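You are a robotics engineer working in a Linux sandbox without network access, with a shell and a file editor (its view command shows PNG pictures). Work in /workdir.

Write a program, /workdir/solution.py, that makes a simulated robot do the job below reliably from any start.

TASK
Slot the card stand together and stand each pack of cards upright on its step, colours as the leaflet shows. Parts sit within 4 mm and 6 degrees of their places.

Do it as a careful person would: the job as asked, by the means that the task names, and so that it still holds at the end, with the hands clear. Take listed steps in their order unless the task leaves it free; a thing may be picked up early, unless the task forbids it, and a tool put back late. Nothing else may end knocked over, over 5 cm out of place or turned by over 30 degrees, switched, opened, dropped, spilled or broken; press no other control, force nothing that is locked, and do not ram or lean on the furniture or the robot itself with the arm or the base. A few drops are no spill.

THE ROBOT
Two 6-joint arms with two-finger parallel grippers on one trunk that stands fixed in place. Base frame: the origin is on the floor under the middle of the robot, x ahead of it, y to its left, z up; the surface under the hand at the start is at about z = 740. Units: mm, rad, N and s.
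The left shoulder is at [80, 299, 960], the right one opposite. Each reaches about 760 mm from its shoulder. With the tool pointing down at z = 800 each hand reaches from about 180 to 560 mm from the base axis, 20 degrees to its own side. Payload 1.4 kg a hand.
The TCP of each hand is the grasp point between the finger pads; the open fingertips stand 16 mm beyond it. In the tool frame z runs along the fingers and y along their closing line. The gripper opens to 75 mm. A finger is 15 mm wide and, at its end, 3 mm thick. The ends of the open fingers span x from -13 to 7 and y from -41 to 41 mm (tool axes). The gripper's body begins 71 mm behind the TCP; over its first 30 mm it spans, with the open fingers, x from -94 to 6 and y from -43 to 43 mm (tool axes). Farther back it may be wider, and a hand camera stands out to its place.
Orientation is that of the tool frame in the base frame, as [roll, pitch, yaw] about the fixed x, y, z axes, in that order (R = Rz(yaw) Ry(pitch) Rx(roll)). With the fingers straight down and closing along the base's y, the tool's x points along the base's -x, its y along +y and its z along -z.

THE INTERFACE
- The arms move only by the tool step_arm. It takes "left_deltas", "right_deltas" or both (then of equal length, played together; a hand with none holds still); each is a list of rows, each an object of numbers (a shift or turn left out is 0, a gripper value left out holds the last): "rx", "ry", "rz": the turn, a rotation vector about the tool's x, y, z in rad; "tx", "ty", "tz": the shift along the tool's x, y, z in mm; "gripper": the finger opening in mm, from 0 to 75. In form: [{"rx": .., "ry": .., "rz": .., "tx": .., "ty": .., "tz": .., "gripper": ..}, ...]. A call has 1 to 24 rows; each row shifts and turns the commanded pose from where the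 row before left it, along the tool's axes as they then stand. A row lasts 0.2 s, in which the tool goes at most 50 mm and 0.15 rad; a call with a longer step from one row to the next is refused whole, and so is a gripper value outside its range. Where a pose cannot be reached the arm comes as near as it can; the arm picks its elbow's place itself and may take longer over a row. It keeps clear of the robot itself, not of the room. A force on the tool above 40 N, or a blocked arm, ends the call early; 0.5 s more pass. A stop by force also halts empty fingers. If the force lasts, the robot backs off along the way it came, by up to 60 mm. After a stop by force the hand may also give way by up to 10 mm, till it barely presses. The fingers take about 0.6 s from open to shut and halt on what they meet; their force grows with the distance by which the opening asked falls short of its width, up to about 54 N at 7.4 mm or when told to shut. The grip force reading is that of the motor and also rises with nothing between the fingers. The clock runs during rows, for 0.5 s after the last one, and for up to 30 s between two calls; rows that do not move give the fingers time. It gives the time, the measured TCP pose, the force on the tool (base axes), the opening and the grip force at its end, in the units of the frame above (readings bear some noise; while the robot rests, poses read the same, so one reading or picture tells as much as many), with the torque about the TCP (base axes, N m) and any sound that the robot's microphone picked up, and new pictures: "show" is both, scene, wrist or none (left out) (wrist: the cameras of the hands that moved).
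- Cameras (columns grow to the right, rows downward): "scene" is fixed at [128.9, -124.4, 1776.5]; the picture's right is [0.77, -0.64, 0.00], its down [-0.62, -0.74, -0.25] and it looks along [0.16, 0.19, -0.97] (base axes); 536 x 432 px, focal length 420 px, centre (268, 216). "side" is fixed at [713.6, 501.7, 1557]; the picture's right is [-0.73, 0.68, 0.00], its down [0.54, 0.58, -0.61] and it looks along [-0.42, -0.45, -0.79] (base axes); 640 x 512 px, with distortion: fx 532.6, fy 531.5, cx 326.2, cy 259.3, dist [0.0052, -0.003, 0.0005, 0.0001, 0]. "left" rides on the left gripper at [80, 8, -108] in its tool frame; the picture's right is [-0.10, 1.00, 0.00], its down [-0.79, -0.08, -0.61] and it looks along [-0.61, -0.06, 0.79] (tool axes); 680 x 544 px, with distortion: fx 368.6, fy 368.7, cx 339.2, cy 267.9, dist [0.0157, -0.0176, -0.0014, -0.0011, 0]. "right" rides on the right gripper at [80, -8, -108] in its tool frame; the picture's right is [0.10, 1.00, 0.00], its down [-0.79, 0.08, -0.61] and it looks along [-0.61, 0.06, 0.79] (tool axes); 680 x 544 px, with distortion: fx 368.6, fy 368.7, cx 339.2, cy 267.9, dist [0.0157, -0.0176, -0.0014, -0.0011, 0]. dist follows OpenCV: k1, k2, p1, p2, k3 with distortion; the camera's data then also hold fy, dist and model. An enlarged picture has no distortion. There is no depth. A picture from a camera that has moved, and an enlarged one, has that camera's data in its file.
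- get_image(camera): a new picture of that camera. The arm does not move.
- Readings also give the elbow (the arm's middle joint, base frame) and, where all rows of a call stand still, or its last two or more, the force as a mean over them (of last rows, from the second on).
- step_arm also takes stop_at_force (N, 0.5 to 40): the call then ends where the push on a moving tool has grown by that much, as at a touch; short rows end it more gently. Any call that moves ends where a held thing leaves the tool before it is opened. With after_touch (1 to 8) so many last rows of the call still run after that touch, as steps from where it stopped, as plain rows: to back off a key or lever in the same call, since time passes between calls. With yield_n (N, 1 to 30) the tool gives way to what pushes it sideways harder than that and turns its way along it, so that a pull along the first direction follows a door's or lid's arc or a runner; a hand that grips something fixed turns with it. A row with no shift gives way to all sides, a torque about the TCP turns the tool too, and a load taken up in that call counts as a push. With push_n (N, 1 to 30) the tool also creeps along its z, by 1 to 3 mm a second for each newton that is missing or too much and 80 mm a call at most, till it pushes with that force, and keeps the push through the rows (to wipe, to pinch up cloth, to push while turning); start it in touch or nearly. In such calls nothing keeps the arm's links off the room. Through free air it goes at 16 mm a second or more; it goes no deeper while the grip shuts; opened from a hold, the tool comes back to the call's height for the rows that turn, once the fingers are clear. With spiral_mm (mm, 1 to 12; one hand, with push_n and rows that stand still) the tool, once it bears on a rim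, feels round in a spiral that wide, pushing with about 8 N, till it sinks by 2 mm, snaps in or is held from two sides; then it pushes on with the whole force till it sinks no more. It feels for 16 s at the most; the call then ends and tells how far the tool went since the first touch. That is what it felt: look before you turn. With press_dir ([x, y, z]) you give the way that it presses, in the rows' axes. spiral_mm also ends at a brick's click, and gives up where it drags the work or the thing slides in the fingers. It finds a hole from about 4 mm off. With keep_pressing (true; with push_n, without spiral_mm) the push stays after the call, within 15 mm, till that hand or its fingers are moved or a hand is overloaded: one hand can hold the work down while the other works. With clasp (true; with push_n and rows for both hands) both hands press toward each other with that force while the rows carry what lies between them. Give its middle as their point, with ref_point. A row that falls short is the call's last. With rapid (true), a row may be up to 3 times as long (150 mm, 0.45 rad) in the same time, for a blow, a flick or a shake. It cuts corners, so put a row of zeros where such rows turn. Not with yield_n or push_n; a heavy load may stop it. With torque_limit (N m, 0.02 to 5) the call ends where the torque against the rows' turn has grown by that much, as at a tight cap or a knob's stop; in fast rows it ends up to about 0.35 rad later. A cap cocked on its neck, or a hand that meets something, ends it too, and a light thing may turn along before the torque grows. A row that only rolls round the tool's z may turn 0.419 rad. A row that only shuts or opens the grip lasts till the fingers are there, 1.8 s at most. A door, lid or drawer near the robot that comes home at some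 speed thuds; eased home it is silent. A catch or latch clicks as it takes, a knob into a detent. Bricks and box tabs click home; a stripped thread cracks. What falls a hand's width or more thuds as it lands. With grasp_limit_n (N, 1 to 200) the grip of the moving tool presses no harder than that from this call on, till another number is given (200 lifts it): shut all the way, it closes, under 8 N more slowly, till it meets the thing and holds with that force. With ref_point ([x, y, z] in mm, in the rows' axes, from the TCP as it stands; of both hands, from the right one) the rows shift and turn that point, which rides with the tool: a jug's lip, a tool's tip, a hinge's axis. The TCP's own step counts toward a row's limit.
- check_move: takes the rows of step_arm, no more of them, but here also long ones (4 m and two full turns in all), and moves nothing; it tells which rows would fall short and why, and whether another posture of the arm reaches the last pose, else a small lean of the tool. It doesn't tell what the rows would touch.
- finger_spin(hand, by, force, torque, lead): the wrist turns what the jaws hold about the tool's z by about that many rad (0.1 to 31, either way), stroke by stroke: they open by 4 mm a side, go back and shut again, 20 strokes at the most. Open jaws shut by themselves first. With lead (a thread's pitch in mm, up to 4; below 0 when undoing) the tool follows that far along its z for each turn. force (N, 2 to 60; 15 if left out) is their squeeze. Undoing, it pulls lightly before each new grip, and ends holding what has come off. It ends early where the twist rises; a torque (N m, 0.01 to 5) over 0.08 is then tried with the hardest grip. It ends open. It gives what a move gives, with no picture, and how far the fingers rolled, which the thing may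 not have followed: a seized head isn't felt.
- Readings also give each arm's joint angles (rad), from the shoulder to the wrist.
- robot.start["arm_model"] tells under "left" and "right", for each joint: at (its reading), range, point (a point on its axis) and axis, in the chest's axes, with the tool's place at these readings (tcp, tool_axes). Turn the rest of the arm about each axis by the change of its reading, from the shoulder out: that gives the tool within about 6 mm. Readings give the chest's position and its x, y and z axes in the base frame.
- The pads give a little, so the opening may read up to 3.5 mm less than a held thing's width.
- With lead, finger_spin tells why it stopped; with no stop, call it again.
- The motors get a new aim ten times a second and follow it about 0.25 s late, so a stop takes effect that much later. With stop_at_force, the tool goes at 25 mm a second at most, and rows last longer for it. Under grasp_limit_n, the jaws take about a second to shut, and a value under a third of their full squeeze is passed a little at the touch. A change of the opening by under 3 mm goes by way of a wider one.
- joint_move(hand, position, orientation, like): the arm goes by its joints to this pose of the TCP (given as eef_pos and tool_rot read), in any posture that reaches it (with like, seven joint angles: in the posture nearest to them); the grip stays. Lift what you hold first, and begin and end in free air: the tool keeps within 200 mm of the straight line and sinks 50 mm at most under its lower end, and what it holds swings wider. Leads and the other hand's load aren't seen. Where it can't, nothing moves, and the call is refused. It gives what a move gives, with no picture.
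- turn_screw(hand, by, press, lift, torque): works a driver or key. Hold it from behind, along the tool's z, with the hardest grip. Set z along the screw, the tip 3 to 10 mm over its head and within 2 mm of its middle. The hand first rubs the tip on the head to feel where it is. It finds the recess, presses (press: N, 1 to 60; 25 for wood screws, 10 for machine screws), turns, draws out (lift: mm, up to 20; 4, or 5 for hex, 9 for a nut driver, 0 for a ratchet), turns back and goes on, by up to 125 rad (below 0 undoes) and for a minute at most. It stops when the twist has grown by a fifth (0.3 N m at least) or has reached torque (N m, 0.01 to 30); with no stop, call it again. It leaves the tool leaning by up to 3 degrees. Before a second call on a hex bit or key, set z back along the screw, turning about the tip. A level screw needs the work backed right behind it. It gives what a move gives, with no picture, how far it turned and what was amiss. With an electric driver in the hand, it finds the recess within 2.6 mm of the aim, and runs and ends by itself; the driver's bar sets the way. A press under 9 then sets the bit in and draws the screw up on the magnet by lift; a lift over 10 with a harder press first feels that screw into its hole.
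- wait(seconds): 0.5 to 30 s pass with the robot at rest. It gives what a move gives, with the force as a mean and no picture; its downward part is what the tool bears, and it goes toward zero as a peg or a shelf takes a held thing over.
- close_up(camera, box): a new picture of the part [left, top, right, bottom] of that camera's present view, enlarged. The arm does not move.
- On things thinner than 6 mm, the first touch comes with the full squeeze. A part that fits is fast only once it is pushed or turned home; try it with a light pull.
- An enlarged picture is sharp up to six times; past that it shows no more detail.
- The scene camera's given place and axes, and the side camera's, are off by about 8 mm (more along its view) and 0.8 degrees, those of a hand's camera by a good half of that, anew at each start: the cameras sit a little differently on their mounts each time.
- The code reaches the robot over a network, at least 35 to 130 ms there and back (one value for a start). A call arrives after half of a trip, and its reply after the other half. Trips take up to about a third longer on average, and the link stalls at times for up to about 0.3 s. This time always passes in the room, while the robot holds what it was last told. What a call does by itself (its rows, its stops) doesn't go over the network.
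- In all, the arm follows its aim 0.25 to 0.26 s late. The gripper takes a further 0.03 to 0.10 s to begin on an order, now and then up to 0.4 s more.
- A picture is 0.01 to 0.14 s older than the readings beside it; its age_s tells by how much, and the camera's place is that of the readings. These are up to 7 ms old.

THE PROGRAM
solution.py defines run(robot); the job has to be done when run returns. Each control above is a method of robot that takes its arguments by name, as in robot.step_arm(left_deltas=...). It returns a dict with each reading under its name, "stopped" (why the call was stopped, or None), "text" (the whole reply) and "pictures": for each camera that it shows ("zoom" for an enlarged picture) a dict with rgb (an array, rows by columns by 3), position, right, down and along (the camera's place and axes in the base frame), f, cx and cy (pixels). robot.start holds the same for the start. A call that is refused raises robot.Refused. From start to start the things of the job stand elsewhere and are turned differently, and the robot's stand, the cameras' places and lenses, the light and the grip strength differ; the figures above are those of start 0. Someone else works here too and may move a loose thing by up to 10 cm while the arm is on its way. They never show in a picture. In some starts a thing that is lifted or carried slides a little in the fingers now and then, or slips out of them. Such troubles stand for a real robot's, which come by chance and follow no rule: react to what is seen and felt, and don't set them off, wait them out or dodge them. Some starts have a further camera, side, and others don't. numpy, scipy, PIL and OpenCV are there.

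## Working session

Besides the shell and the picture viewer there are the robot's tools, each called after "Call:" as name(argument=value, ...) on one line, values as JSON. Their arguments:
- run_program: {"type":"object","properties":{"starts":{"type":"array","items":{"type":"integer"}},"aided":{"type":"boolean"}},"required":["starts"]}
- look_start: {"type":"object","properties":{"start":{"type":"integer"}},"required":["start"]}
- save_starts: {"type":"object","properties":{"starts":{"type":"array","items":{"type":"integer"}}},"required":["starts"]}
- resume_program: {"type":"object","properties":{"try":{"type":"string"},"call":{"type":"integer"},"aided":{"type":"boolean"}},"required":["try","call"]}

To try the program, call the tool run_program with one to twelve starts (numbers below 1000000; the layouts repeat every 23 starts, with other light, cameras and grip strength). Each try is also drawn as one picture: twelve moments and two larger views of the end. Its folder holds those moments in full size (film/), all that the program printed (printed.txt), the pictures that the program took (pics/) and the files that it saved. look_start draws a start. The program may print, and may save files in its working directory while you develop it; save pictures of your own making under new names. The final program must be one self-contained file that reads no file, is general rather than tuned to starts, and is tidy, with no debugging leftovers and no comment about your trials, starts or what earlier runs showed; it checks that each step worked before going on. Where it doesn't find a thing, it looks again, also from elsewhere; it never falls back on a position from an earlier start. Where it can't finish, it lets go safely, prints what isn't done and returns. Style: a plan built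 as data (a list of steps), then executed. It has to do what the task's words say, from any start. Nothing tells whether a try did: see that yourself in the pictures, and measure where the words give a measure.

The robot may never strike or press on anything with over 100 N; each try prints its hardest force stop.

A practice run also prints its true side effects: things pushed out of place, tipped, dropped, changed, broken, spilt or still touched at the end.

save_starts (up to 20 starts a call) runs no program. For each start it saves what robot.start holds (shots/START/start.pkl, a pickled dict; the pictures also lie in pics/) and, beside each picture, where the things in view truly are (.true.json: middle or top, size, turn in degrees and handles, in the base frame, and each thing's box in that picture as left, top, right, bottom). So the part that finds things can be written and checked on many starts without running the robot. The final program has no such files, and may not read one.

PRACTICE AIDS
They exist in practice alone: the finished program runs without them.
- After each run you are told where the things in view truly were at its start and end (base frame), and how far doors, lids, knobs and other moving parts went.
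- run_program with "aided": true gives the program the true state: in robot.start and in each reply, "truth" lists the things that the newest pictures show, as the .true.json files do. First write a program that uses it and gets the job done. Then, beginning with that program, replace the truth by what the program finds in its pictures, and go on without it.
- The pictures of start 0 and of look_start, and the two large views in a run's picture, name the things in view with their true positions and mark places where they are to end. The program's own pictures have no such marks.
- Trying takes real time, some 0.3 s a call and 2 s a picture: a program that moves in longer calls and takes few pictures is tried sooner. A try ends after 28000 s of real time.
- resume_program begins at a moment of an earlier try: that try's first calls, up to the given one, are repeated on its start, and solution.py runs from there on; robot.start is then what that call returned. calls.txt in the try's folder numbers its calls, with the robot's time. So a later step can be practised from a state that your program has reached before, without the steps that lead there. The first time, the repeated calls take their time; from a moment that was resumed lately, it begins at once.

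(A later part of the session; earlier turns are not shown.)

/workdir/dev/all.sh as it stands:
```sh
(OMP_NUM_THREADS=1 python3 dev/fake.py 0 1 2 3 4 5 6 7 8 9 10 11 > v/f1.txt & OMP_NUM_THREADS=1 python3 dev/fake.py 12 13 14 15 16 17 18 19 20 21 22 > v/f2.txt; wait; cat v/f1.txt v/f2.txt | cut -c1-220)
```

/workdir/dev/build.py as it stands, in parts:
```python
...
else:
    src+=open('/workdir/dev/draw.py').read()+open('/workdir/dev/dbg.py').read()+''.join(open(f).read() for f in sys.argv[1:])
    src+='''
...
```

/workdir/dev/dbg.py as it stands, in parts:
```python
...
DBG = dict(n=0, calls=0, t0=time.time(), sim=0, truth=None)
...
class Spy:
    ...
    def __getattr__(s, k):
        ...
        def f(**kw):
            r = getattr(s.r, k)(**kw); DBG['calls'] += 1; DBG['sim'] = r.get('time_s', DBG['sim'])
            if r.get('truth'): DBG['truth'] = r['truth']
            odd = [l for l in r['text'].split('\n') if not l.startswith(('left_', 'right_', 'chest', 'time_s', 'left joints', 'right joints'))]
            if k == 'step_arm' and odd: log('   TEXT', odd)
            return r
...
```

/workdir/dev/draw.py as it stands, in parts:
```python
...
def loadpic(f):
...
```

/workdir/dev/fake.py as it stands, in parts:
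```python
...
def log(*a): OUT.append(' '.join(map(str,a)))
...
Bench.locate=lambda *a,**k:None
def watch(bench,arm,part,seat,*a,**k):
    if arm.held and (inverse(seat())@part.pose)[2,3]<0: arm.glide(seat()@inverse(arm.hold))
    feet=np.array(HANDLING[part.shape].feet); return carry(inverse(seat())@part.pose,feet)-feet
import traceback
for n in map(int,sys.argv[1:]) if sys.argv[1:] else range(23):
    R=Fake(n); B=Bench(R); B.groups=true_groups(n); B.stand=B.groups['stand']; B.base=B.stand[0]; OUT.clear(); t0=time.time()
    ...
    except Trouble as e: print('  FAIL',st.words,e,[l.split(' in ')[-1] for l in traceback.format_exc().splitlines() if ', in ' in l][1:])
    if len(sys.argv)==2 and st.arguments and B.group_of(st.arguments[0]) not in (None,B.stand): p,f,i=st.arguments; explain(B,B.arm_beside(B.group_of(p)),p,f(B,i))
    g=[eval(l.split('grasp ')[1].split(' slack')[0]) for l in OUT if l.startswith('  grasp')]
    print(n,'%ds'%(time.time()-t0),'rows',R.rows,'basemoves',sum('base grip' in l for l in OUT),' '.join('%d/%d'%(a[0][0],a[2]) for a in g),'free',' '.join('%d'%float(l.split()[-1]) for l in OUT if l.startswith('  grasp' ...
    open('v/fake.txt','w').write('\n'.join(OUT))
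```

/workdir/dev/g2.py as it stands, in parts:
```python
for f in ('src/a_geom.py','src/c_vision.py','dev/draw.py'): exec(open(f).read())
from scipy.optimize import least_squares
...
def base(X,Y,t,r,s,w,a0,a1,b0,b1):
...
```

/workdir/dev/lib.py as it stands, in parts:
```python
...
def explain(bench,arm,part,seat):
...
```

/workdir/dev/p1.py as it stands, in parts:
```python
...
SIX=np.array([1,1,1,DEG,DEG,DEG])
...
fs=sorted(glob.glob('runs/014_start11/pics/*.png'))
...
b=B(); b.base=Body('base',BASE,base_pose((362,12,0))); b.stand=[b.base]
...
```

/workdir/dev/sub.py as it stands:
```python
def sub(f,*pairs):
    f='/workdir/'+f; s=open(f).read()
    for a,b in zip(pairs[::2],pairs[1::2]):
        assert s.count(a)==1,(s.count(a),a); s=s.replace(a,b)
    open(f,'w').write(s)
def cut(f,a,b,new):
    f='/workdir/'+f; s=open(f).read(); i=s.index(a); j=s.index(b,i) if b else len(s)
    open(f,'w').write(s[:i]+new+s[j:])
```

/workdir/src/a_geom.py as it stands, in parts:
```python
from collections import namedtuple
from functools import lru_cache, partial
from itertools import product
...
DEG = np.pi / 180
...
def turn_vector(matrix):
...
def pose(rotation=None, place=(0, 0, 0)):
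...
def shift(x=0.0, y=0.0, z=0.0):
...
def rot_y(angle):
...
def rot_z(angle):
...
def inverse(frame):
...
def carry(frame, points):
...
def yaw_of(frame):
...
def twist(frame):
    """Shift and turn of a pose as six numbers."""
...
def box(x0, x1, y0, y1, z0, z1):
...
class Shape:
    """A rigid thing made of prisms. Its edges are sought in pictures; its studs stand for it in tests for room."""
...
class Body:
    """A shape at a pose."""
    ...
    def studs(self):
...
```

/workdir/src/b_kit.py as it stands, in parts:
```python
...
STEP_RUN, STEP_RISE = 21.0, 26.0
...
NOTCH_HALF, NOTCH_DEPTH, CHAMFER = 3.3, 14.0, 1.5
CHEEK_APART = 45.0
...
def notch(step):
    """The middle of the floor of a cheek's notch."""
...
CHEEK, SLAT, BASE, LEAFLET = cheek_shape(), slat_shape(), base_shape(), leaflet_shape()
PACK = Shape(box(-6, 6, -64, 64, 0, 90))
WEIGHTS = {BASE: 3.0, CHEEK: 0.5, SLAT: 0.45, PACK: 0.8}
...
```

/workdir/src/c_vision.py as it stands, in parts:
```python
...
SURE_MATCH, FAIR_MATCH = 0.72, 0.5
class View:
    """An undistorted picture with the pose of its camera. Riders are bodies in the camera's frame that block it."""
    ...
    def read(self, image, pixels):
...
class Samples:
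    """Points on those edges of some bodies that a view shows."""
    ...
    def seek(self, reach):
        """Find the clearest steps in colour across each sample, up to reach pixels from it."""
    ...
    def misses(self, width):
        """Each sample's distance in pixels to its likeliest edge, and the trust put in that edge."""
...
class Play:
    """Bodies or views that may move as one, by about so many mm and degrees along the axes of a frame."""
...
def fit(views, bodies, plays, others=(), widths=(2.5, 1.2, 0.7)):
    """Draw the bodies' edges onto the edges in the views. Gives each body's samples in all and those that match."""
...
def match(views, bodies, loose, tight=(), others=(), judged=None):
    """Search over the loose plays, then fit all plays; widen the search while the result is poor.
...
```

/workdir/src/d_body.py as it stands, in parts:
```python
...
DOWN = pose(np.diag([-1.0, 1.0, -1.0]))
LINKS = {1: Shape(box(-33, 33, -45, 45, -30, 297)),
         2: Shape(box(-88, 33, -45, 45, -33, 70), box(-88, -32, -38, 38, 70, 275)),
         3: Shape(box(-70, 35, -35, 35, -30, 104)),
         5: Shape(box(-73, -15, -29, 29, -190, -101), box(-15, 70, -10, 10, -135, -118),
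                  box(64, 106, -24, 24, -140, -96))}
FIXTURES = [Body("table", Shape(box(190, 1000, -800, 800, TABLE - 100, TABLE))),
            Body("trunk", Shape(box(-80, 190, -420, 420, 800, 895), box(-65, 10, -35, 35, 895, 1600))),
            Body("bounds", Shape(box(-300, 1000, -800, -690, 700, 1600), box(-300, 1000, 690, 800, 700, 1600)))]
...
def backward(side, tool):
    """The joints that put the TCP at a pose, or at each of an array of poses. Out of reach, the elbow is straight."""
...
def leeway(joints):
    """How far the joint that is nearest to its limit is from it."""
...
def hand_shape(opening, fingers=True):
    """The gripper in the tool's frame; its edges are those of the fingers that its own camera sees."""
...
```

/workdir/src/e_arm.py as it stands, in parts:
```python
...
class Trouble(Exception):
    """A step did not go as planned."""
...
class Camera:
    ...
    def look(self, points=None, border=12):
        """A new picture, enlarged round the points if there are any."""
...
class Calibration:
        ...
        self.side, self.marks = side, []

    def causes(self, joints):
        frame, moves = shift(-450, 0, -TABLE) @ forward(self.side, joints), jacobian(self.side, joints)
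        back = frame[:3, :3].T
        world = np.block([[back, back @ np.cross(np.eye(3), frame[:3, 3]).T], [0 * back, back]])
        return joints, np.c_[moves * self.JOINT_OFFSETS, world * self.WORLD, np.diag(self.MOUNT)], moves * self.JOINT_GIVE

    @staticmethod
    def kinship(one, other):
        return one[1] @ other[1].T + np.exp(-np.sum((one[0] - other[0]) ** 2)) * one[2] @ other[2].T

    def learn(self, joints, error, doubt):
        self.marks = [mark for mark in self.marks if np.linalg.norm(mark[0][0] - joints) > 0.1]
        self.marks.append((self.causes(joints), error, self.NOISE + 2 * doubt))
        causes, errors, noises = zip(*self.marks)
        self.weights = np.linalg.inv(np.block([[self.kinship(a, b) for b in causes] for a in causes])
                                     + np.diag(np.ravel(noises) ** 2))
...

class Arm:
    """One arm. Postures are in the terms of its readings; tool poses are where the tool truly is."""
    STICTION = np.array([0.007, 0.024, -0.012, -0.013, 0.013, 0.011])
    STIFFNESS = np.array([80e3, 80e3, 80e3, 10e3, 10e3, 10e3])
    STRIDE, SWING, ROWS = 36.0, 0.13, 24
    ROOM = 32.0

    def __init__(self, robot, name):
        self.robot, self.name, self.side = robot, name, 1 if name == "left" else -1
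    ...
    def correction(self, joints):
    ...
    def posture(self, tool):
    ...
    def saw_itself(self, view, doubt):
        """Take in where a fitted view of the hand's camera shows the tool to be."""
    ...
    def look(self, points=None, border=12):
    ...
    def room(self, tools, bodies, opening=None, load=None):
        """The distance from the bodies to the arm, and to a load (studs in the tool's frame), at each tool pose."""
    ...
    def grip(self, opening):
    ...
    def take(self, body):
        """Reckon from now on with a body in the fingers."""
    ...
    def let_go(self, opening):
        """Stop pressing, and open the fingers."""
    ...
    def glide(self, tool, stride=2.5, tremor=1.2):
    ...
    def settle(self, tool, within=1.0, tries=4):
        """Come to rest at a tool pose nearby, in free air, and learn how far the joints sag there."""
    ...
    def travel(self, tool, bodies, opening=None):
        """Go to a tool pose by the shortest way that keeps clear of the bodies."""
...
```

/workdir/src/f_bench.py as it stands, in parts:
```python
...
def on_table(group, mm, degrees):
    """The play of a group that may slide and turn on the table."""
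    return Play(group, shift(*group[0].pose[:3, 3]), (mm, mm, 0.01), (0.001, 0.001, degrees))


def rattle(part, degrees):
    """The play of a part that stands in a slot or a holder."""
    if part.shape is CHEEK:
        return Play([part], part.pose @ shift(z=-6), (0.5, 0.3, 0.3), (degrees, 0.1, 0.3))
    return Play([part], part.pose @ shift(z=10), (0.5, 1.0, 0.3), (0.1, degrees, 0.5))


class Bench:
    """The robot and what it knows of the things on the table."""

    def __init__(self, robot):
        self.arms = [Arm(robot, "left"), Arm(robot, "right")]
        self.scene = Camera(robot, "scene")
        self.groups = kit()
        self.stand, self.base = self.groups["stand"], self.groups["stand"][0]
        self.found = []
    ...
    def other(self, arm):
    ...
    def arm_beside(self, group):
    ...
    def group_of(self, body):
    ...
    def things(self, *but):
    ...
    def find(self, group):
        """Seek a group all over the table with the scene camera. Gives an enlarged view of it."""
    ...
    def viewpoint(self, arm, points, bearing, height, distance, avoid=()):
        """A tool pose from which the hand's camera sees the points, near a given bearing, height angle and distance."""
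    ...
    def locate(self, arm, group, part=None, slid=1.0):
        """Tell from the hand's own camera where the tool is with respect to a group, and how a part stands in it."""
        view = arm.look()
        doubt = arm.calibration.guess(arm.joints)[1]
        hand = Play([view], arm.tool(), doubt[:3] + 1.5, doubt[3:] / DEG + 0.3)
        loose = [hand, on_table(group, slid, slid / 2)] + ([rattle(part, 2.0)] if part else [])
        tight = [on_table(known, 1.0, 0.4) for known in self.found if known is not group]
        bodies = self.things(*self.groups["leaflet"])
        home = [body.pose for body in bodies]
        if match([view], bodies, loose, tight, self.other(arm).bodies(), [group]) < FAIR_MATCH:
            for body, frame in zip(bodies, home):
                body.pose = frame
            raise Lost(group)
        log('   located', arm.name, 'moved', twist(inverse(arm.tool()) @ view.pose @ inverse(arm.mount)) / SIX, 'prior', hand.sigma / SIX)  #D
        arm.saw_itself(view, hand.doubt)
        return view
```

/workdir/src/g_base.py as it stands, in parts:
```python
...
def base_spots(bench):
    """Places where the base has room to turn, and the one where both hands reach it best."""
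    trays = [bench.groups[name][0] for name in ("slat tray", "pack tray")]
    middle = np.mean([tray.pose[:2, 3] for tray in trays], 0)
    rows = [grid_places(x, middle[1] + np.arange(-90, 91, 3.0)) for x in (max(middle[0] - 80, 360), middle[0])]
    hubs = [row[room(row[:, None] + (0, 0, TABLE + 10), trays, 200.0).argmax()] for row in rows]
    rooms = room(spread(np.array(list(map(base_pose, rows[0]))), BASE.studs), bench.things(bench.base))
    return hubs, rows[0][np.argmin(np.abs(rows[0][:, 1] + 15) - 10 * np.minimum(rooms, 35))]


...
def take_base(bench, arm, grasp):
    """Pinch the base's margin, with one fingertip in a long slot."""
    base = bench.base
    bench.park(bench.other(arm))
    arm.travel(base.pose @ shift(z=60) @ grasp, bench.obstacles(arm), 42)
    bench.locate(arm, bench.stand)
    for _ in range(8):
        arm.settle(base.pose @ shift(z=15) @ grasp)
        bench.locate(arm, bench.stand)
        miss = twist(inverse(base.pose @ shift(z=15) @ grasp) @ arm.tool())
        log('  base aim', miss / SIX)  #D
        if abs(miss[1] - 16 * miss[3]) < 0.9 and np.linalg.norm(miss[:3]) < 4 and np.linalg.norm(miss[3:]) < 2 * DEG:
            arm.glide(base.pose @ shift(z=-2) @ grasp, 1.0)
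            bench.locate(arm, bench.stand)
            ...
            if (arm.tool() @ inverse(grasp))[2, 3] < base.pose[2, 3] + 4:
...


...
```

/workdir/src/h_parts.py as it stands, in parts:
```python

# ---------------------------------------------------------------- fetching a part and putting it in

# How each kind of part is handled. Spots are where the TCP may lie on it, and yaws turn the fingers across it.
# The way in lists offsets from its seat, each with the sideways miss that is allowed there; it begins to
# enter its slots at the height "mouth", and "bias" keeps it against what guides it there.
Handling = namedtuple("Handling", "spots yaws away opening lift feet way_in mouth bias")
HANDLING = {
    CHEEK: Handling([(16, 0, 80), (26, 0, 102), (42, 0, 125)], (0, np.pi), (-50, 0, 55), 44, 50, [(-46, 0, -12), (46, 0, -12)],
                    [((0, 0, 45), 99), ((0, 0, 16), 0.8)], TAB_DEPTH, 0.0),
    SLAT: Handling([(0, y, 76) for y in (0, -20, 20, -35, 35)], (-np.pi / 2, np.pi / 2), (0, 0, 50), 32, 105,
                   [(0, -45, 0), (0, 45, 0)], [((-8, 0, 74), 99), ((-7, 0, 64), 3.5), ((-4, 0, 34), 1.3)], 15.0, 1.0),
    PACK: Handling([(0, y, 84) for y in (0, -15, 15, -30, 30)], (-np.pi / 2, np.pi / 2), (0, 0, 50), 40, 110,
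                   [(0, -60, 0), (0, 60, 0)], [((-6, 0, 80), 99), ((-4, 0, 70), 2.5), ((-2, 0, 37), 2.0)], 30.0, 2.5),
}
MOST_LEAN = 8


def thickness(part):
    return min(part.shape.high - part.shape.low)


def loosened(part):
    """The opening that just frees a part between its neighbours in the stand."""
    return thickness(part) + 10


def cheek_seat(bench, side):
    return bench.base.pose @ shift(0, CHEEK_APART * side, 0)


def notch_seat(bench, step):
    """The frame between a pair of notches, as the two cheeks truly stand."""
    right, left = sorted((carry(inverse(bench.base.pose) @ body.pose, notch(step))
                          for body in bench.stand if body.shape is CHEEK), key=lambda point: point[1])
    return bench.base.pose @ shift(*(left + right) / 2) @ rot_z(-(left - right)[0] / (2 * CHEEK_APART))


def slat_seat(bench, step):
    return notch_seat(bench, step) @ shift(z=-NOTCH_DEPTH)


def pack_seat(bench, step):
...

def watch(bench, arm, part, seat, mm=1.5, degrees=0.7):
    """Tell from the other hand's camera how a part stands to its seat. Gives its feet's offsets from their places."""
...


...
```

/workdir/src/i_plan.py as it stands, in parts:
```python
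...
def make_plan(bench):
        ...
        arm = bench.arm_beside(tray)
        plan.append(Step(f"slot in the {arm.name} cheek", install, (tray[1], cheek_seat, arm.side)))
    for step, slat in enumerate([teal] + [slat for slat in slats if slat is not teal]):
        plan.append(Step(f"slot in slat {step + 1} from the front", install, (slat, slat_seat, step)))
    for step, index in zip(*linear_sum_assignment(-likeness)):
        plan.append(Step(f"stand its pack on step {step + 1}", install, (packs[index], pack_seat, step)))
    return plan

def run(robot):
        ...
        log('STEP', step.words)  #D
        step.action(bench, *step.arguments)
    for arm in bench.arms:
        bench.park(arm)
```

View /workdir/v/a.png

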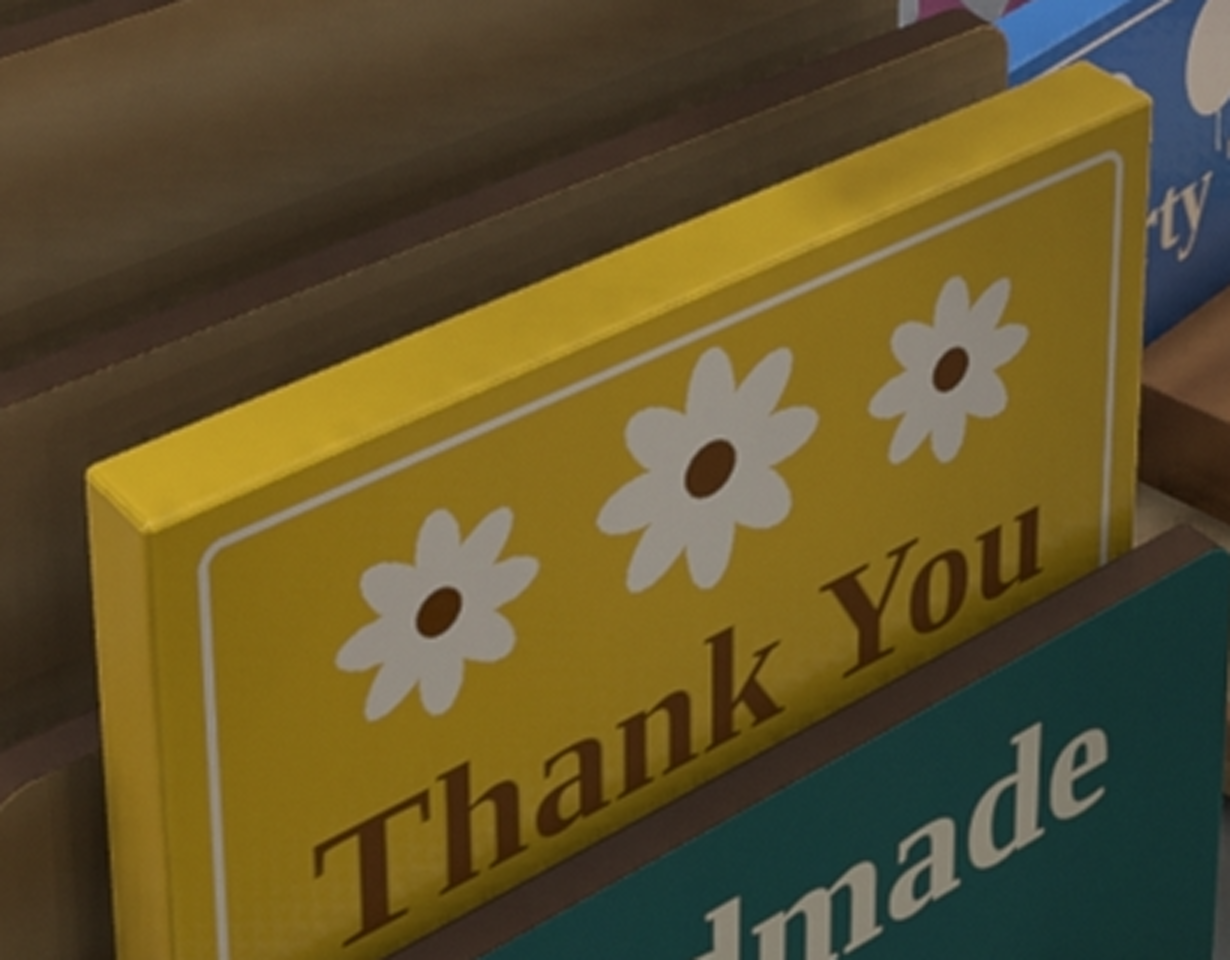

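```bash
cd /workdir && cat > dev/p2.py <<'E'
exec(open('dev/p1.py').read().split('p=Body(')[0])
for k,z in((-12,80),(-10,68),(-7,38),(-4,38)):
    v=View(loadpic(fs[k])); p=Body('p',PACK,pack_seat(b,0)@shift(-3,0,z))
    a=match([v],b.stand+[p],[Play([v],v.pose,10,3),Play([p],p.pose,4,1)]); c=match([v],b.stand,[Play([v],p.pose,3,1)],[],[p]); P=p.pose; print(a,c)
    for t,w,h0,h in((12,128,0,90),(12,127,0,90),(12,126.2,0,90),(12,126.2,0.6,90),(12,126.2,1.2,90),(12,126.2,1.8,90),(12,126.6,1.2,89.7),(12.4,126.2,1.2,89.7)):
        p=Body('p',Shape(box(-t/2,t/2,-w/2,w/2,h0,h)),P)
        for _ in range(3): c=fit([v],[p],[Play([p],p.pose,5,2)],b.stand)
        s=Samples(v,[p],b.stand); s.seek(3); g,tr=s.misses(0.8)
        print(t,w,h0,h,twist(inverse(pack_seat(b,0))@p.pose)/SIX,c[p],np.sqrt(np.sum(g*g*tr)/tr.sum()).round(3))
E
python3 dev/p2.py; grep settle runs/014_start11/log.txt | awk '{print $5,$6}' | tr '\n' ' ' | sed 's/left/L/g;s/right/R/g' | cut -c1-1800
```

```text
[('teal name slat', [150.0, 6.0, 84.0]), ('yellow notecard pack', [128.0, 12.0, 90.0])]
0.8863868986693961 0.8761061946902655
12 128 0 90 [-8.63 -7.85 78.29 -0.07  0.08 -0.88] [195 176] 0.384
12 127 0 90 [-9.27 -7.17 78.84 -0.2  -0.2  -1.16] [195 175] 0.368
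12 126.2 0 90 [-9.74 -6.64 79.25 -0.32 -0.45 -1.38] [195 175] 0.368
12 126.2 0.6 90 [-10.65  -6.05  79.45  -0.19  -0.17  -1.15] [195 175] 0.365
12 126.2 1.2 90 [-11.57  -5.45  79.66  -0.06   0.09  -0.91] [195 176] 0.381
12 126.2 1.8 90 [-5.65 -9.41 78.05 -0.75 -1.32 -2.6 ] [191 165] 0.436
12 126.6 1.2 89.7 [-11.75  -5.45  79.82   0.06   0.34  -0.68] [195 176] 0.419
12.4 126.2 1.2 89.7 [-11.61  -5.4   79.84   0.01   0.31  -0.86] [195 175] 0.439
0.8741188318227593 0.8629961587708067
12 128 0 90 [-3.29  0.62 66.45  1.18 -0.34 -0.21] [212 193] 0.384
12 127 0 90 [-3.99  1.31 67.09  1.04 -0.66 -0.47] [212 192] 0.37
12 126.2 0 90 [-4.51  1.84 67.57  0.92 -0.92 -0.69] [212 192] 0.372
12 126.2 0.6 90 [-5.37  2.36 67.75  1.05 -0.62 -0.48] [212 192] 0.371
12 126.2 1.2 90 [-6.25  2.9  67.92  1.19 -0.33 -0.25] [213 194] 0.387
12 126.2 1.8 90 [-1.66  0.11 66.84  0.56 -1.73 -1.4 ] [209 180] 0.408
12 126.6 1.2 89.7 [-6.38  2.87 68.03  1.31 -0.05 -0.03] [213 194] 0.417
12.4 126.2 1.2 89.7 [-6.17  2.85 68.    1.24 -0.07 -0.23] [213 189] 0.45
0.8895027624309392 0.883177570093458
12 128 0 90 [ 0.61 -0.12 37.41  0.57 -0.57 -0.39] [231 212] 0.372
12 127 0 90 [-0.21  0.64 38.24  0.43 -0.87 -0.62] [232 211] 0.355
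12 126.2 0 90 [-0.83  1.22 38.88  0.31 -1.13 -0.82] [232 212] 0.354
12 126.2 0.6 90 [-1.63  1.7  39.08  0.44 -0.85 -0.62] [232 211] 0.355
12 126.2 1.2 90 [-2.44  2.18 39.3   0.57 -0.58 -0.42] [232 211] 0.366
12 126.2 1.8 90 [ 1.86 -0.37 38.05 -0.06 -1.93 -1.39] [222 192] 0.404
12 126.6 1.2 89.7 [-2.46  2.08 39.31  0.69 -0.29 -0.23] [232 213] 0.405
12.4 126.2 1.2 89.7 [-2.13  1.95 39.15  0.58 -0.29 -0.45] [232 212] 0.433
0.8859245630174793 0.8761682242990654
12 128 0 90 [ 0.3  -0.95 36.83  0.71 -0.21 -0.07] [231 213] 0.368
12 127 0 90 [-0.51 -0.2  37.64  0.57 -0.5  -0.31] [232 214] 0.349
12 126.2 0 90 [-1.1   0.36 38.24  0.45 -0.74 -0.5 ] [232 214] 0.354
12 126.2 0.6 90 [-1.93  0.86 38.48  0.58 -0.47 -0.31] [232 214] 0.344
12 126.2 1.2 90 [-2.75  1.36 38.71  0.71 -0.21 -0.1 ] [232 214] 0.358
12 126.2 1.8 90 [ 1.65 -1.27 37.37  0.08 -1.54 -1.1 ] [220 188] 0.405
12 126.6 1.2 89.7 [-2.85  1.31 38.81  0.83  0.04  0.09] [232 214] 0.391
12.4 126.2 1.2 89.7 [-2.55  1.21 38.69  0.73  0.02 -0.13] [232 213] 0.418
L 2.19 L 3.2 L 1.13 L 2.99 L 0.81 L 1.34 L 1.19 L 1.9 L 0.97 L 11.05 L 1.56 L 4.07 L 1.78 R 1.3 R 11.95 R 11.69 R 17.28 R 5.11 R 3.92 R 5.77 R 1.25 R 1.32 R 1.06 R 0.45 L 0.72 L 9.38 L 10.87 L 15.51 L 4.74 L 5.44 L 2.82 L 2.35 L 1.47 L 0.38 L 1.55 L 2.16 L 4.08 L 1.65 L 0.46 L 1.03 L 1.99 L 4.2 L 2.03 L 0.95 L 2.85 L 1.43 L 3.5 L 2.31 L 2.06 L 2.55 L 0.69 L 2.29 L 0.93 L 2.56 L 3.38 L 1.43 L 1.01 L 0.88 L 3.62 L 4.68 L 4.99 L 5.54 L 1.87 L 0.73 L 4.15 L 1.88 L 2.8 L 4.02 L 3.48 L 3.63 L 2.77 L 1.3 L 2.39 L 1.9 L 1.41 R 1.61 R 1.56 R 3.96 R 0.94 R 1.92 R 1.54 R 2.31 R 2.21 R 1.44 
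```

```bash
cd /workdir && cp -r src src_v1 && python3 - <<'E'
exec(open('dev/sub.py').read())
sub('src/b_kit.py',"PACK = Shape(box(-6, 6, -64, 64, 0, 90))","PACK = Shape(box(-6, 6, -63.3, 63.3, 0.3, 90))")
cut('src/f_bench.py','def rattle(','class Bench','')
sub('src/f_bench.py',"[rattle(part, 2.0)]","[on_table([part], 1.0, 0.5)]",
'"""The play of a group that may slide and turn on the table."""','"""The play of a group that may slide and turn on a level surface."""')
cut('src/e_arm.py','    @staticmethod\n    def kinship','class Arm:','''    def links(self, joints, steady, local):
        """How the error at one posture goes together with those at the marks."""
        postures, steadies, locals_ = self.marked
        nearness = np.exp(-np.sum((postures - joints) ** 2, 1))[:, None, None]
        return steady @ np.concatenate(steadies).T + local @ np.concatenate(nearness * locals_).T

    def learn(self, joints, error, doubt):
        self.marks = [mark for mark in self.marks if np.linalg.norm(mark[0][0] - joints) > 0.1]
        self.marks.append((self.causes(joints), error, self.NOISE + 2 * doubt))
        causes, errors, noises = zip(*self.marks)
        self.marked, self.errors = list(map(np.array, zip(*causes))), np.ravel(errors)
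        self.weights = np.linalg.inv(np.vstack([self.links(*cause) for cause in causes]) + np.diag(np.ravel(noises) ** 2))

    def guess(self, joints):
        """The likeliest error at a posture, along the tool's axes, and the doubt about it."""
        here = self.causes(joints)
        variance = np.sum(np.hstack(here[1:]) ** 2, 1)
        if not self.marks:
            return np.zeros(6), np.sqrt(variance)
        links = self.links(*here)
        gain = links @ self.weights
        return gain @ self.errors, np.sqrt(variance - np.sum(gain * links, 1))


''')
open('src/h_parts.py','w').write('''

# ---------------------------------------------------------------- fetching a part and putting it in

# How each kind of part is handled. Spots are where the TCP may lie on it, yaws turn the fingers across it, and the
# hand comes from and goes "away". The way in lists offsets from its seat, each with the sideways miss allowed at its
# feet. From there it slides down against what guides it; with its feet below "mouth" it has entered.
Handling = namedtuple("Handling", "spots yaws away opening lift feet way_in slide mouth")
HANDLING = {
    CHEEK: Handling(spots=[(26, 0, 104), (42, 0, 127)], yaws=(0, np.pi), away=(-45, 0, 55), opening=44, lift=50,
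                    feet=[(-46, 0, -12), (46, 0, -12)], way_in=[((0, 0, 45), 99), ((0, 0, 16), 0.9)],
                    slide=[(0, 0, 1)], mouth=9),
    SLAT: Handling(spots=[(0, y, 76) for y in (0, -20, 20, -35, 35)], yaws=(-np.pi / 2, np.pi / 2), away=(0, 0, 50),
                   opening=32, lift=105, feet=[(0, -45, 0), (0, 45, 0)],
                   way_in=[((-8, 0, 76), 99), ((-7, 0, 66), 3.5), ((-4, 0, 35), 1.4)],
                   slide=[(-3, 0, 21), (3, 0, 16), (2, 0, 1)], mouth=11),
    PACK: Handling(spots=[(0, y, 84) for y in (0, -15, 15, -30, 30)], yaws=(-np.pi / 2, np.pi / 2), away=(0, 0, 50),
                   opening=40, lift=110, feet=[(0, -60, 0), (0, 60, 0)], way_in=[((-6, 0, 84), 99), ((-4, 0, 72), 2.2)],
                   slide=[(-3, 0, 45), (5, 0, 38), (4, 0, 14)], mouth=25),
}
MOST_LEAN = 8


def thickness(part):
    return min(part.shape.high - part.shape.low)


def loosened(part):
    """The opening that just frees a part between its neighbours in the stand."""
    return thickness(part) + 10


def cheek_seat(side):
    return shift(0, CHEEK_APART * side, 0)


def slat_seat(step):
    return shift(*notch(step)) @ shift(z=-NOTCH_DEPTH)


def pack_seat(step):
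    return shift(*notch(step)) @ shift(STEP_RUN / 2, 0, STEP_RISE + NOTCH_DEPTH)


def within_reach(arm, frame, grasp, most=25, pivot=0.0):
    """The tool pose for a grasp, leaned toward the robot about a height on the part as far as the arm is too short."""
    tools = np.array([frame @ shift(z=pivot) @ rot_y(-lean * DEG) @ shift(z=-pivot) @ grasp
                      for lean in np.arange(0, most + 0.1, 0.5)])
    slack = leeway(backward(arm.side, tools @ inverse(arm.correction(arm.posture(tools[0])))))
    return tools[np.argmax(np.minimum(slack, 0.06))]


def way_at_tray(arm, part, grasp):
    """Tool poses clear of a part and just over it, then holding it: in its holder and on the way out."""
    handling = HANDLING[part.shape]
    poses = [within_reach(arm, part.pose @ shift(*np.multiply(handling.away, share)), grasp, pivot=grasp[2, 3] - 16)
             for share in (1.0, 0.6)]
    poses.append(within_reach(arm, part.pose, grasp, MOST_LEAN))
    return poses + [within_reach(arm, part.pose @ shift(z=height), grasp) for height in (14, 32, handling.lift)]


def over_seat(arm, seat, grasp, offset):
    """The tool pose that holds a part at an offset from its seat; the higher it is, the more it may lean."""
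    return within_reach(arm, seat @ shift(*offset), grasp, np.interp(offset[2], (0, 35, 70), (2, 7, 20)))


def choose_grasp(bench, arm, part, seat):
    """The handiest grasp with which the arm can both draw the part from its tray and put it into its seat."""
    handling = HANDLING[part.shape]
    options = list(product(enumerate(handling.spots), handling.yaws, range(-10, 66, 5)))
    grasps = np.array([shift(*spot) @ rot_z(yaw) @ DOWN @ rot_y(-tilt * DEG) for (_, spot), yaw, tilt in options])
    slack = leeway(backward(arm.side, np.array([seat, seat @ shift(z=40)])[:, None] @ grasps)).min(0)
    costs = [0.6 * index + abs(tilt - 15) / 12 for (index, _), _, tilt in options] + 12 * np.maximum(0.35 - slack, 0)
    obstacles, best = FIXTURES + bench.things(part), (20, None)
    for index in np.argsort(costs):
        grasp, cost = grasps[index], costs[index]
        if cost > best[0]:
            break
        way_out = way_at_tray(arm, part, grasp)
        way_in = [over_seat(arm, seat, grasp, offset) for offset in [(0, 0, 0), *dict(handling.way_in), handling.slide[0]]]
        leans = [np.linalg.norm(turn_vector(inverse(part.pose @ grasp) @ tool)) / DEG for tool in way_out]
        reach = min(leeway(arm.posture(tool)) for tool in way_out + way_in)
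        palm = [Body("palm", shape, part.pose @ grasp) for shape in (hand_shape(0, False), LINKS[5])]
        if reach > -0.03 and room(part.studs(), palm) > 8:
            free = min(*arm.room(way_out, obstacles, handling.opening), *arm.room(way_in, obstacles, loosened(part)), 12)
            cost += 25 * max(0.1 - reach, 0) + (12 - free) / 8 + 0.4 * leans[2] + 0.1 * max(leans) + 99 * (free < 1.5)
            best = min(best, (cost, grasp, index, reach, free), key=lambda entry: entry[0])
    if best[1] is None:
        raise Trouble(f"the {arm.name} hand has no grasp for the {part.name}")
    log('  grasp', options[best[2]], 'slack %.2f reach %.2f cost %.1f' % (slack[best[2]], best[3], best[0]), 'free', round(best[4], 1))  #D
    return best[1]


def fetch(bench, arm, part, grasp):
    """Draw a part up out of its tray."""
    handling, tray = HANDLING[part.shape], bench.group_of(part)
    arm.travel(way_at_tray(arm, part, grasp)[0], bench.obstacles(arm), handling.opening)
    bench.locate(arm, tray, part)
    arm.settle(way_at_tray(arm, part, grasp)[1], within=4.0, tries=2)
    bench.locate(arm, tray, part)
    clear, _, astride, *way_out = way_at_tray(arm, part, grasp)
    arm.settle(astride, within=3.5, tries=2)
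    arm.grip(0)
    log('  gripped', arm.opening, 'q', arm.joints)  #D
    if not -3.5 < arm.opening - thickness(part) < 2:
        arm.let_go(handling.opening)
        arm.glide(clear)
        raise Trouble(f"the fingers missed the {part.name}")
    part.pose = astride @ inverse(grasp)
    tray.remove(part)
    arm.take(part)
    for tool, stride in zip(way_out, (2.0, 2.5, 5.0)):
        arm.glide(tool, stride)
        log('  lift', (arm.tool() - tool)[:3, 3], arm.force)  #D


def watch(bench, arm, part, seat, play):
    """Tell from the other hand's camera how a part stands to its seat. Gives its feet's offsets from their places."""
    helper = bench.other(arm)
    bodies = [body for body in bench.stand if body is not part]
    low = part.shape.studs[part.shape.studs[:, 2] < 95]
    marks = BASE.studs if part.shape is CHEEK else carry(seat @ shift(-15, 0, -45), low)
    view = helper.look(np.r_[carry(part.pose, low), carry(bench.base.pose, marks)], 8 + 2 * play.sigma[0])
    sway = Play([view], bench.base.pose @ seat, 0.6, 0.25)
    if match([view], bodies + [part], [on_table(bodies, 1.5, 0.7), play], [sway], arm.bodies(), [bodies, [part]]) < FAIR_MATCH:
        raise Trouble(f"the {part.name} or the stand is not seen where it should be")
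    helper.saw_itself(view, sway.doubt)
    if arm.held:
        log('   hold moved', twist(inverse(arm.tool() @ arm.hold) @ part.pose) / SIX, 'base', bench.base.pose[:2, 3], round(yaw_of(bench.base.pose) / DEG, 2))  #D
        arm.take(part)
    feet = np.array(HANDLING[part.shape].feet)
    log('  watch', twist(inverse(bench.base.pose @ seat) @ part.pose) / SIX, 'F', arm.force)  #D
    return carry(inverse(bench.base.pose @ seat) @ part.pose, feet) - feet


def off_place(bench, arm, part, seat):
    """How far a part that is down on its seat lies from its place, lengthwise and sideways."""
    part.pose = bench.base.pose @ seat
    return np.abs(watch(bench, arm, part, seat, on_table([part], 2.0, 0.7))[:, :2].mean(0))


def post_helper(bench, arm, part, seat):
    """Put the other hand where its camera sees the held part go in, from the front."""
    helper, seat = bench.other(arm), bench.base.pose @ seat
    tools = [over_seat(arm, seat, inverse(arm.hold), offset) for offset in ((0, 0, 0), HANDLING[part.shape].way_in[0][0])]
    points = np.concatenate([carry(tool @ arm.hold, part.shape.studs[part.shape.studs[:, 2] < 95]) for tool in tools])
    avoid = [body for tool in tools for body in arm.bodies(tool) + [Body("part", part.shape, tool @ arm.hold)]]
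    bearing = yaw_of(seat) + np.pi - helper.side * 40 * DEG
    helper.travel(bench.viewpoint(helper, points, bearing, 32 * DEG, 340, avoid), bench.obstacles(helper), 75)
    bench.locate(helper, bench.stand)


def insert(bench, arm, part, seat):
    """Steer a held part into its seat by eye, and press it home."""
    handling = HANDLING[part.shape]

    def at(*offset):
        return over_seat(arm, bench.base.pose @ seat, inverse(arm.hold), offset)

    def feet(mm=2.0, degrees=1.0):
        return watch(bench, arm, part, seat, Play([part], arm.tool(), mm, degrees))

    def steer(offset, allowed):
        for _ in range(5):
            arm.settle(at(*offset), within=max(1.6 * allowed, 2.2), tries=3)
            miss = feet() - offset
            if np.abs(miss[:, :2]).max() < allowed and np.abs(miss[:, 2]).max() < 2 + allowed:
                return

    def enters():
        steer(*handling.way_in[-1])
        for offset in handling.slide:
            arm.glide(at(*offset), 1.3)
        return feet()[:, 2].max() < handling.mouth

    def comes_home(push):
        arm.glide(at(0, 0, -push), 1.3)
        return feet()[:, 2].max() < 2.0

    arm.travel(at(*handling.way_in[0][0]), bench.obstacles(arm))
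    feet(5.0, (1.5, 3.0, 1.5))
    for offset, allowed in handling.way_in[1:-1]:
        steer(offset, allowed)
    if any(enters() and any(map(comes_home, (6, 14, 22))) for _ in range(8)):
        for _ in range(4):
            if np.all(off_place(bench, arm, part, seat) < (3.2, 1.6)):
                return
            arm.settle(at(0, 0, 4), tries=1)
            comes_home(8)
    raise Trouble(f"the {part.name} does not go in")


def install(bench, part, seat):
    """Fetch a part, put it into its seat, let go and see that it stays there."""
    arm = next((arm for arm in bench.arms if arm.held is part), None)
    if arm is None:
        arm = bench.arm_beside(bench.group_of(part))
        fetch(bench, arm, part, choose_grasp(bench, arm, part, bench.base.pose @ seat))
    post_helper(bench, arm, part, seat)
    insert(bench, arm, part, seat)
    arm.let_go(loosened(part))
    bench.stand.append(part)
    grasp = inverse(arm.hold)
    arm.glide(within_reach(arm, part.pose @ shift(*HANDLING[part.shape].away), grasp, pivot=grasp[2, 3] - 16), 3.0)
    if np.linalg.norm(off_place(bench, arm, part, seat)) > 3.5:
        raise Trouble(f"the {part.name} does not sit in its place")
''')
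sub('src/i_plan.py',"cheek_seat, arm.side)","cheek_seat(arm.side))","slat_seat, step)","slat_seat(step))","pack_seat, step)","pack_seat(step))",
"""        step.action(bench, *step.arguments)
""","""        for _ in range(4):
            try:
                step.action(bench, *step.arguments)
                break
            except Lost as lost:
                log('LOST', lost)  #D
                bench.find(lost.group)
        else:
            raise Trouble("lost")
""")
sub('src/a_geom.py',"lru_cache, partial","lru_cache")
sub('src/g_base.py',"arm.settle(base.pose @ shift(z=15) @ grasp)","arm.settle(base.pose @ shift(z=15) @ grasp, within=2.0, tries=3)")
cut('dev/fake.py','def watch(','import traceback','''def watch(bench,arm,part,seat,*a,**k):
    seat=bench.base.pose@seat
    if arm.held and (inverse(seat)@part.pose)[2,3]<0: arm.glide(seat@inverse(arm.hold))
    feet=np.array(HANDLING[part.shape].feet); return carry(inverse(seat)@part.pose,feet)-feet
''')
sub('dev/fake.py',"p,f,i=st.arguments; explain(B,B.arm_beside(B.group_of(p)),p,f(B,i))","p,f=st.arguments; explain(B,B.arm_beside(B.group_of(p)),p,B.base.pose@f)",
"""'free',' '.join('%d'%float(l.split()[-1]) for l in OUT if l.startswith('  grasp'))""","""'min slack/reach/free',[min(float(l.split()[k]) for l in OUT if l.startswith('  grasp')) for k in(-7,-5,-1)],'cost',max(float(l.split()[-3]) for l in OUT if l.startswith('  grasp'))""")
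sub('src/g_base.py',"middle[0] - 80","middle[0] - 95")
E
bash dev/all.sh
```

```text
0 11s rows 3621 basemoves 2 0/15 0/15 0/15 0/15 0/15 0/15 0/25 0/30 0/15 0/20 0/25 0/35 0/45 min slack/reach/free [0.3, 0.07, 4.8] cost 3.3 maxchecks 125
1 13s rows 3661 basemoves 2 0/15 0/15 0/15 0/15 0/15 0/25 0/35 0/40 0/15 0/20 0/30 0/40 0/45 min slack/reach/free [0.3, 0.06, 4.5] cost 7.0 maxchecks 102
2 10s rows 3612 basemoves 2 0/15 0/15 0/15 0/15 0/15 0/15 0/25 0/35 0/15 0/20 0/25 0/35 0/40 min slack/reach/free [0.34, 0.07, 4.8] cost 3.8 maxchecks 86
3 12s rows 3440 basemoves 1 0/15 0/15 0/15 0/15 0/20 0/25 0/35 0/45 0/15 0/20 0/30 0/40 0/45 min slack/reach/free [0.3, 0.06, 4.8] cost 5.6 maxchecks 107
4 11s rows 3434 basemoves 1 0/15 0/15 0/15 0/15 0/15 0/25 0/40 0/45 0/15 0/20 0/30 0/40 0/50 min slack/reach/free [0.32, 0.07, 4.8] cost 5.3 maxchecks 70
5 20s rows 3458 basemoves 1 0/15 0/15 1/-10 1/-5 1/5 1/15 1/15 0/15 0/15 0/25 0/30 0/35 0/45 min slack/reach/free [0.05, 0.01, 4.9] cost 6.2 maxchecks 89
6 11s rows 3406 basemoves 1 0/15 0/15 0/15 0/15 0/15 0/20 0/25 0/35 0/15 0/15 0/25 0/30 0/40 min slack/reach/free [0.33, 0.08, 4.9] cost 3.5 maxchecks 125
7 13s rows 3405 basemoves 1 0/15 0/15 0/15 0/15 0/20 0/25 0/35 0/45 0/15 0/15 0/20 0/35 0/45 min slack/reach/free [0.32, 0.07, 4.8] cost 4.8 maxchecks 148
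8 13s rows 3445 basemoves 1 0/15 0/15 0/15 0/15 0/15 0/25 0/30 0/40 0/15 0/20 0/30 0/40 0/45 min slack/reach/free [0.31, 0.06, 4.8] cost 6.6 maxchecks 97
9 12s rows 3420 basemoves 1 0/15 0/15 0/15 0/15 0/15 0/25 0/30 0/40 0/15 0/25 0/30 0/40 0/50 min slack/reach/free [0.3, 0.07, 4.9] cost 6.2 maxchecks 66
10 13s rows 3615 basemoves 2 0/15 0/20 0/15 0/20 0/25 0/35 0/40 0/55 0/15 0/15 0/30 0/40 0/35 min slack/reach/free [0.07, 0.06, 4.9] cost 7.7 maxchecks 146
11 9s rows 3364 basemoves 1 0/15 0/15 0/15 0/15 0/15 0/15 0/25 0/35 0/15 0/15 0/25 0/30 0/40 min slack/reach/free [0.32, 0.11, 4.9] cost 2.9 maxchecks 54
12 10s rows 3396 basemoves 1 0/15 0/15 0/15 0/15 0/15 0/20 0/25 0/35 0/15 0/15 0/25 0/30 0/40 min slack/reach/free [0.32, 0.06, 4.9] cost 4.2 maxchecks 68
13 13s rows 3369 basemoves 1 0/15 0/20 0/15 0/15 0/20 0/30 0/40 0/50 0/15 0/20 0/25 0/30 0/35 min slack/reach/free [0.08, 0.07, 4.8] cost 8.6 maxchecks 98
14 11s rows 3411 basemoves 1 0/15 0/15 0/15 0/15 0/15 0/15 0/25 0/35 0/15 0/20 0/25 0/30 0/40 min slack/reach/free [0.32, 0.06, 4.8] cost 3.6 maxchecks 118
15 12s rows 3420 basemoves 1 0/15 0/15 0/15 0/15 0/20 0/30 0/35 0/50 0/15 0/15 0/25 0/35 0/45 min slack/reach/free [0.3, 0.06, 4.9] cost 6.0 maxchecks 150
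16 12s rows 3616 basemoves 2 0/15 0/15 0/15 0/15 0/15 0/15 0/25 0/35 0/15 0/25 0/25 0/30 0/40 min slack/reach/free [0.32, 0.06, 4.9] cost 4.3 maxchecks 146
17 12s rows 3441 basemoves 1 0/15 0/15 0/15 0/15 0/20 0/25 0/35 0/45 0/15 0/20 0/30 0/40 0/50 min slack/reach/free [0.34, 0.07, 4.8] cost 7.2 maxchecks 68
18 12s rows 3600 basemoves 2 0/15 0/15 0/15 0/15 0/15 0/20 0/25 0/40 0/15 0/15 0/25 0/30 0/40 min slack/reach/free [0.33, 0.07, 4.9] cost 3.4 maxchecks 108
19 14s rows 3447 basemoves 1 0/15 0/15 0/15 0/15 0/15 0/25 0/35 0/40 0/15 0/20 0/30 0/40 0/45 min slack/reach/free [0.32, 0.06, 4.8] cost 6.8 maxchecks 73
20 11s rows 3640 basemoves 2 0/15 0/15 0/15 0/15 0/15 0/20 0/25 0/35 0/15 0/15 0/25 0/30 0/40 min slack/reach/free [0.33, 0.06, 4.9] cost 3.4 maxchecks 133
21 11s rows 3658 basemoves 2 0/15 0/15 0/15 0/15 0/15 0/15 0/25 1/30 0/15 0/20 0/30 0/35 0/40 min slack/reach/free [0.3, 0.09, 4.8] cost 3.3 maxchecks 116
22 12s rows 3401 basemoves 1 0/15 0/15 0/15 0/15 0/15 0/20 0/25 0/35 0/15 0/15 0/25 0/30 0/40 min slack/reach/free [0.33, 0.06, 4.9] cost 4.0 maxchecks 131
```

```bash
cd /workdir && python3 - <<'E'
exec(open('dev/sub.py').read())
sub('dev/dbg.py',"            if r.get('truth'): DBG['truth'] = r['truth']\n","""            for t in r.get('truth') or []:
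                if 'centre' in t and not any(w in t['name'] for w in ('plain', 'cheek')):
                    now = np.r_[t['centre'], t.get('yaw', 0)]; was = DBG.setdefault(t['name'], now)
                    if np.abs(now - was).max() > 2.5 and ('tray' in t['name'] or 'base' in t['name']):
                        log('TRUE move', t['name'], was, now); DBG[t['name']] = now
""")
E
python3 dev/build.py
```

```text
1488 lines
```

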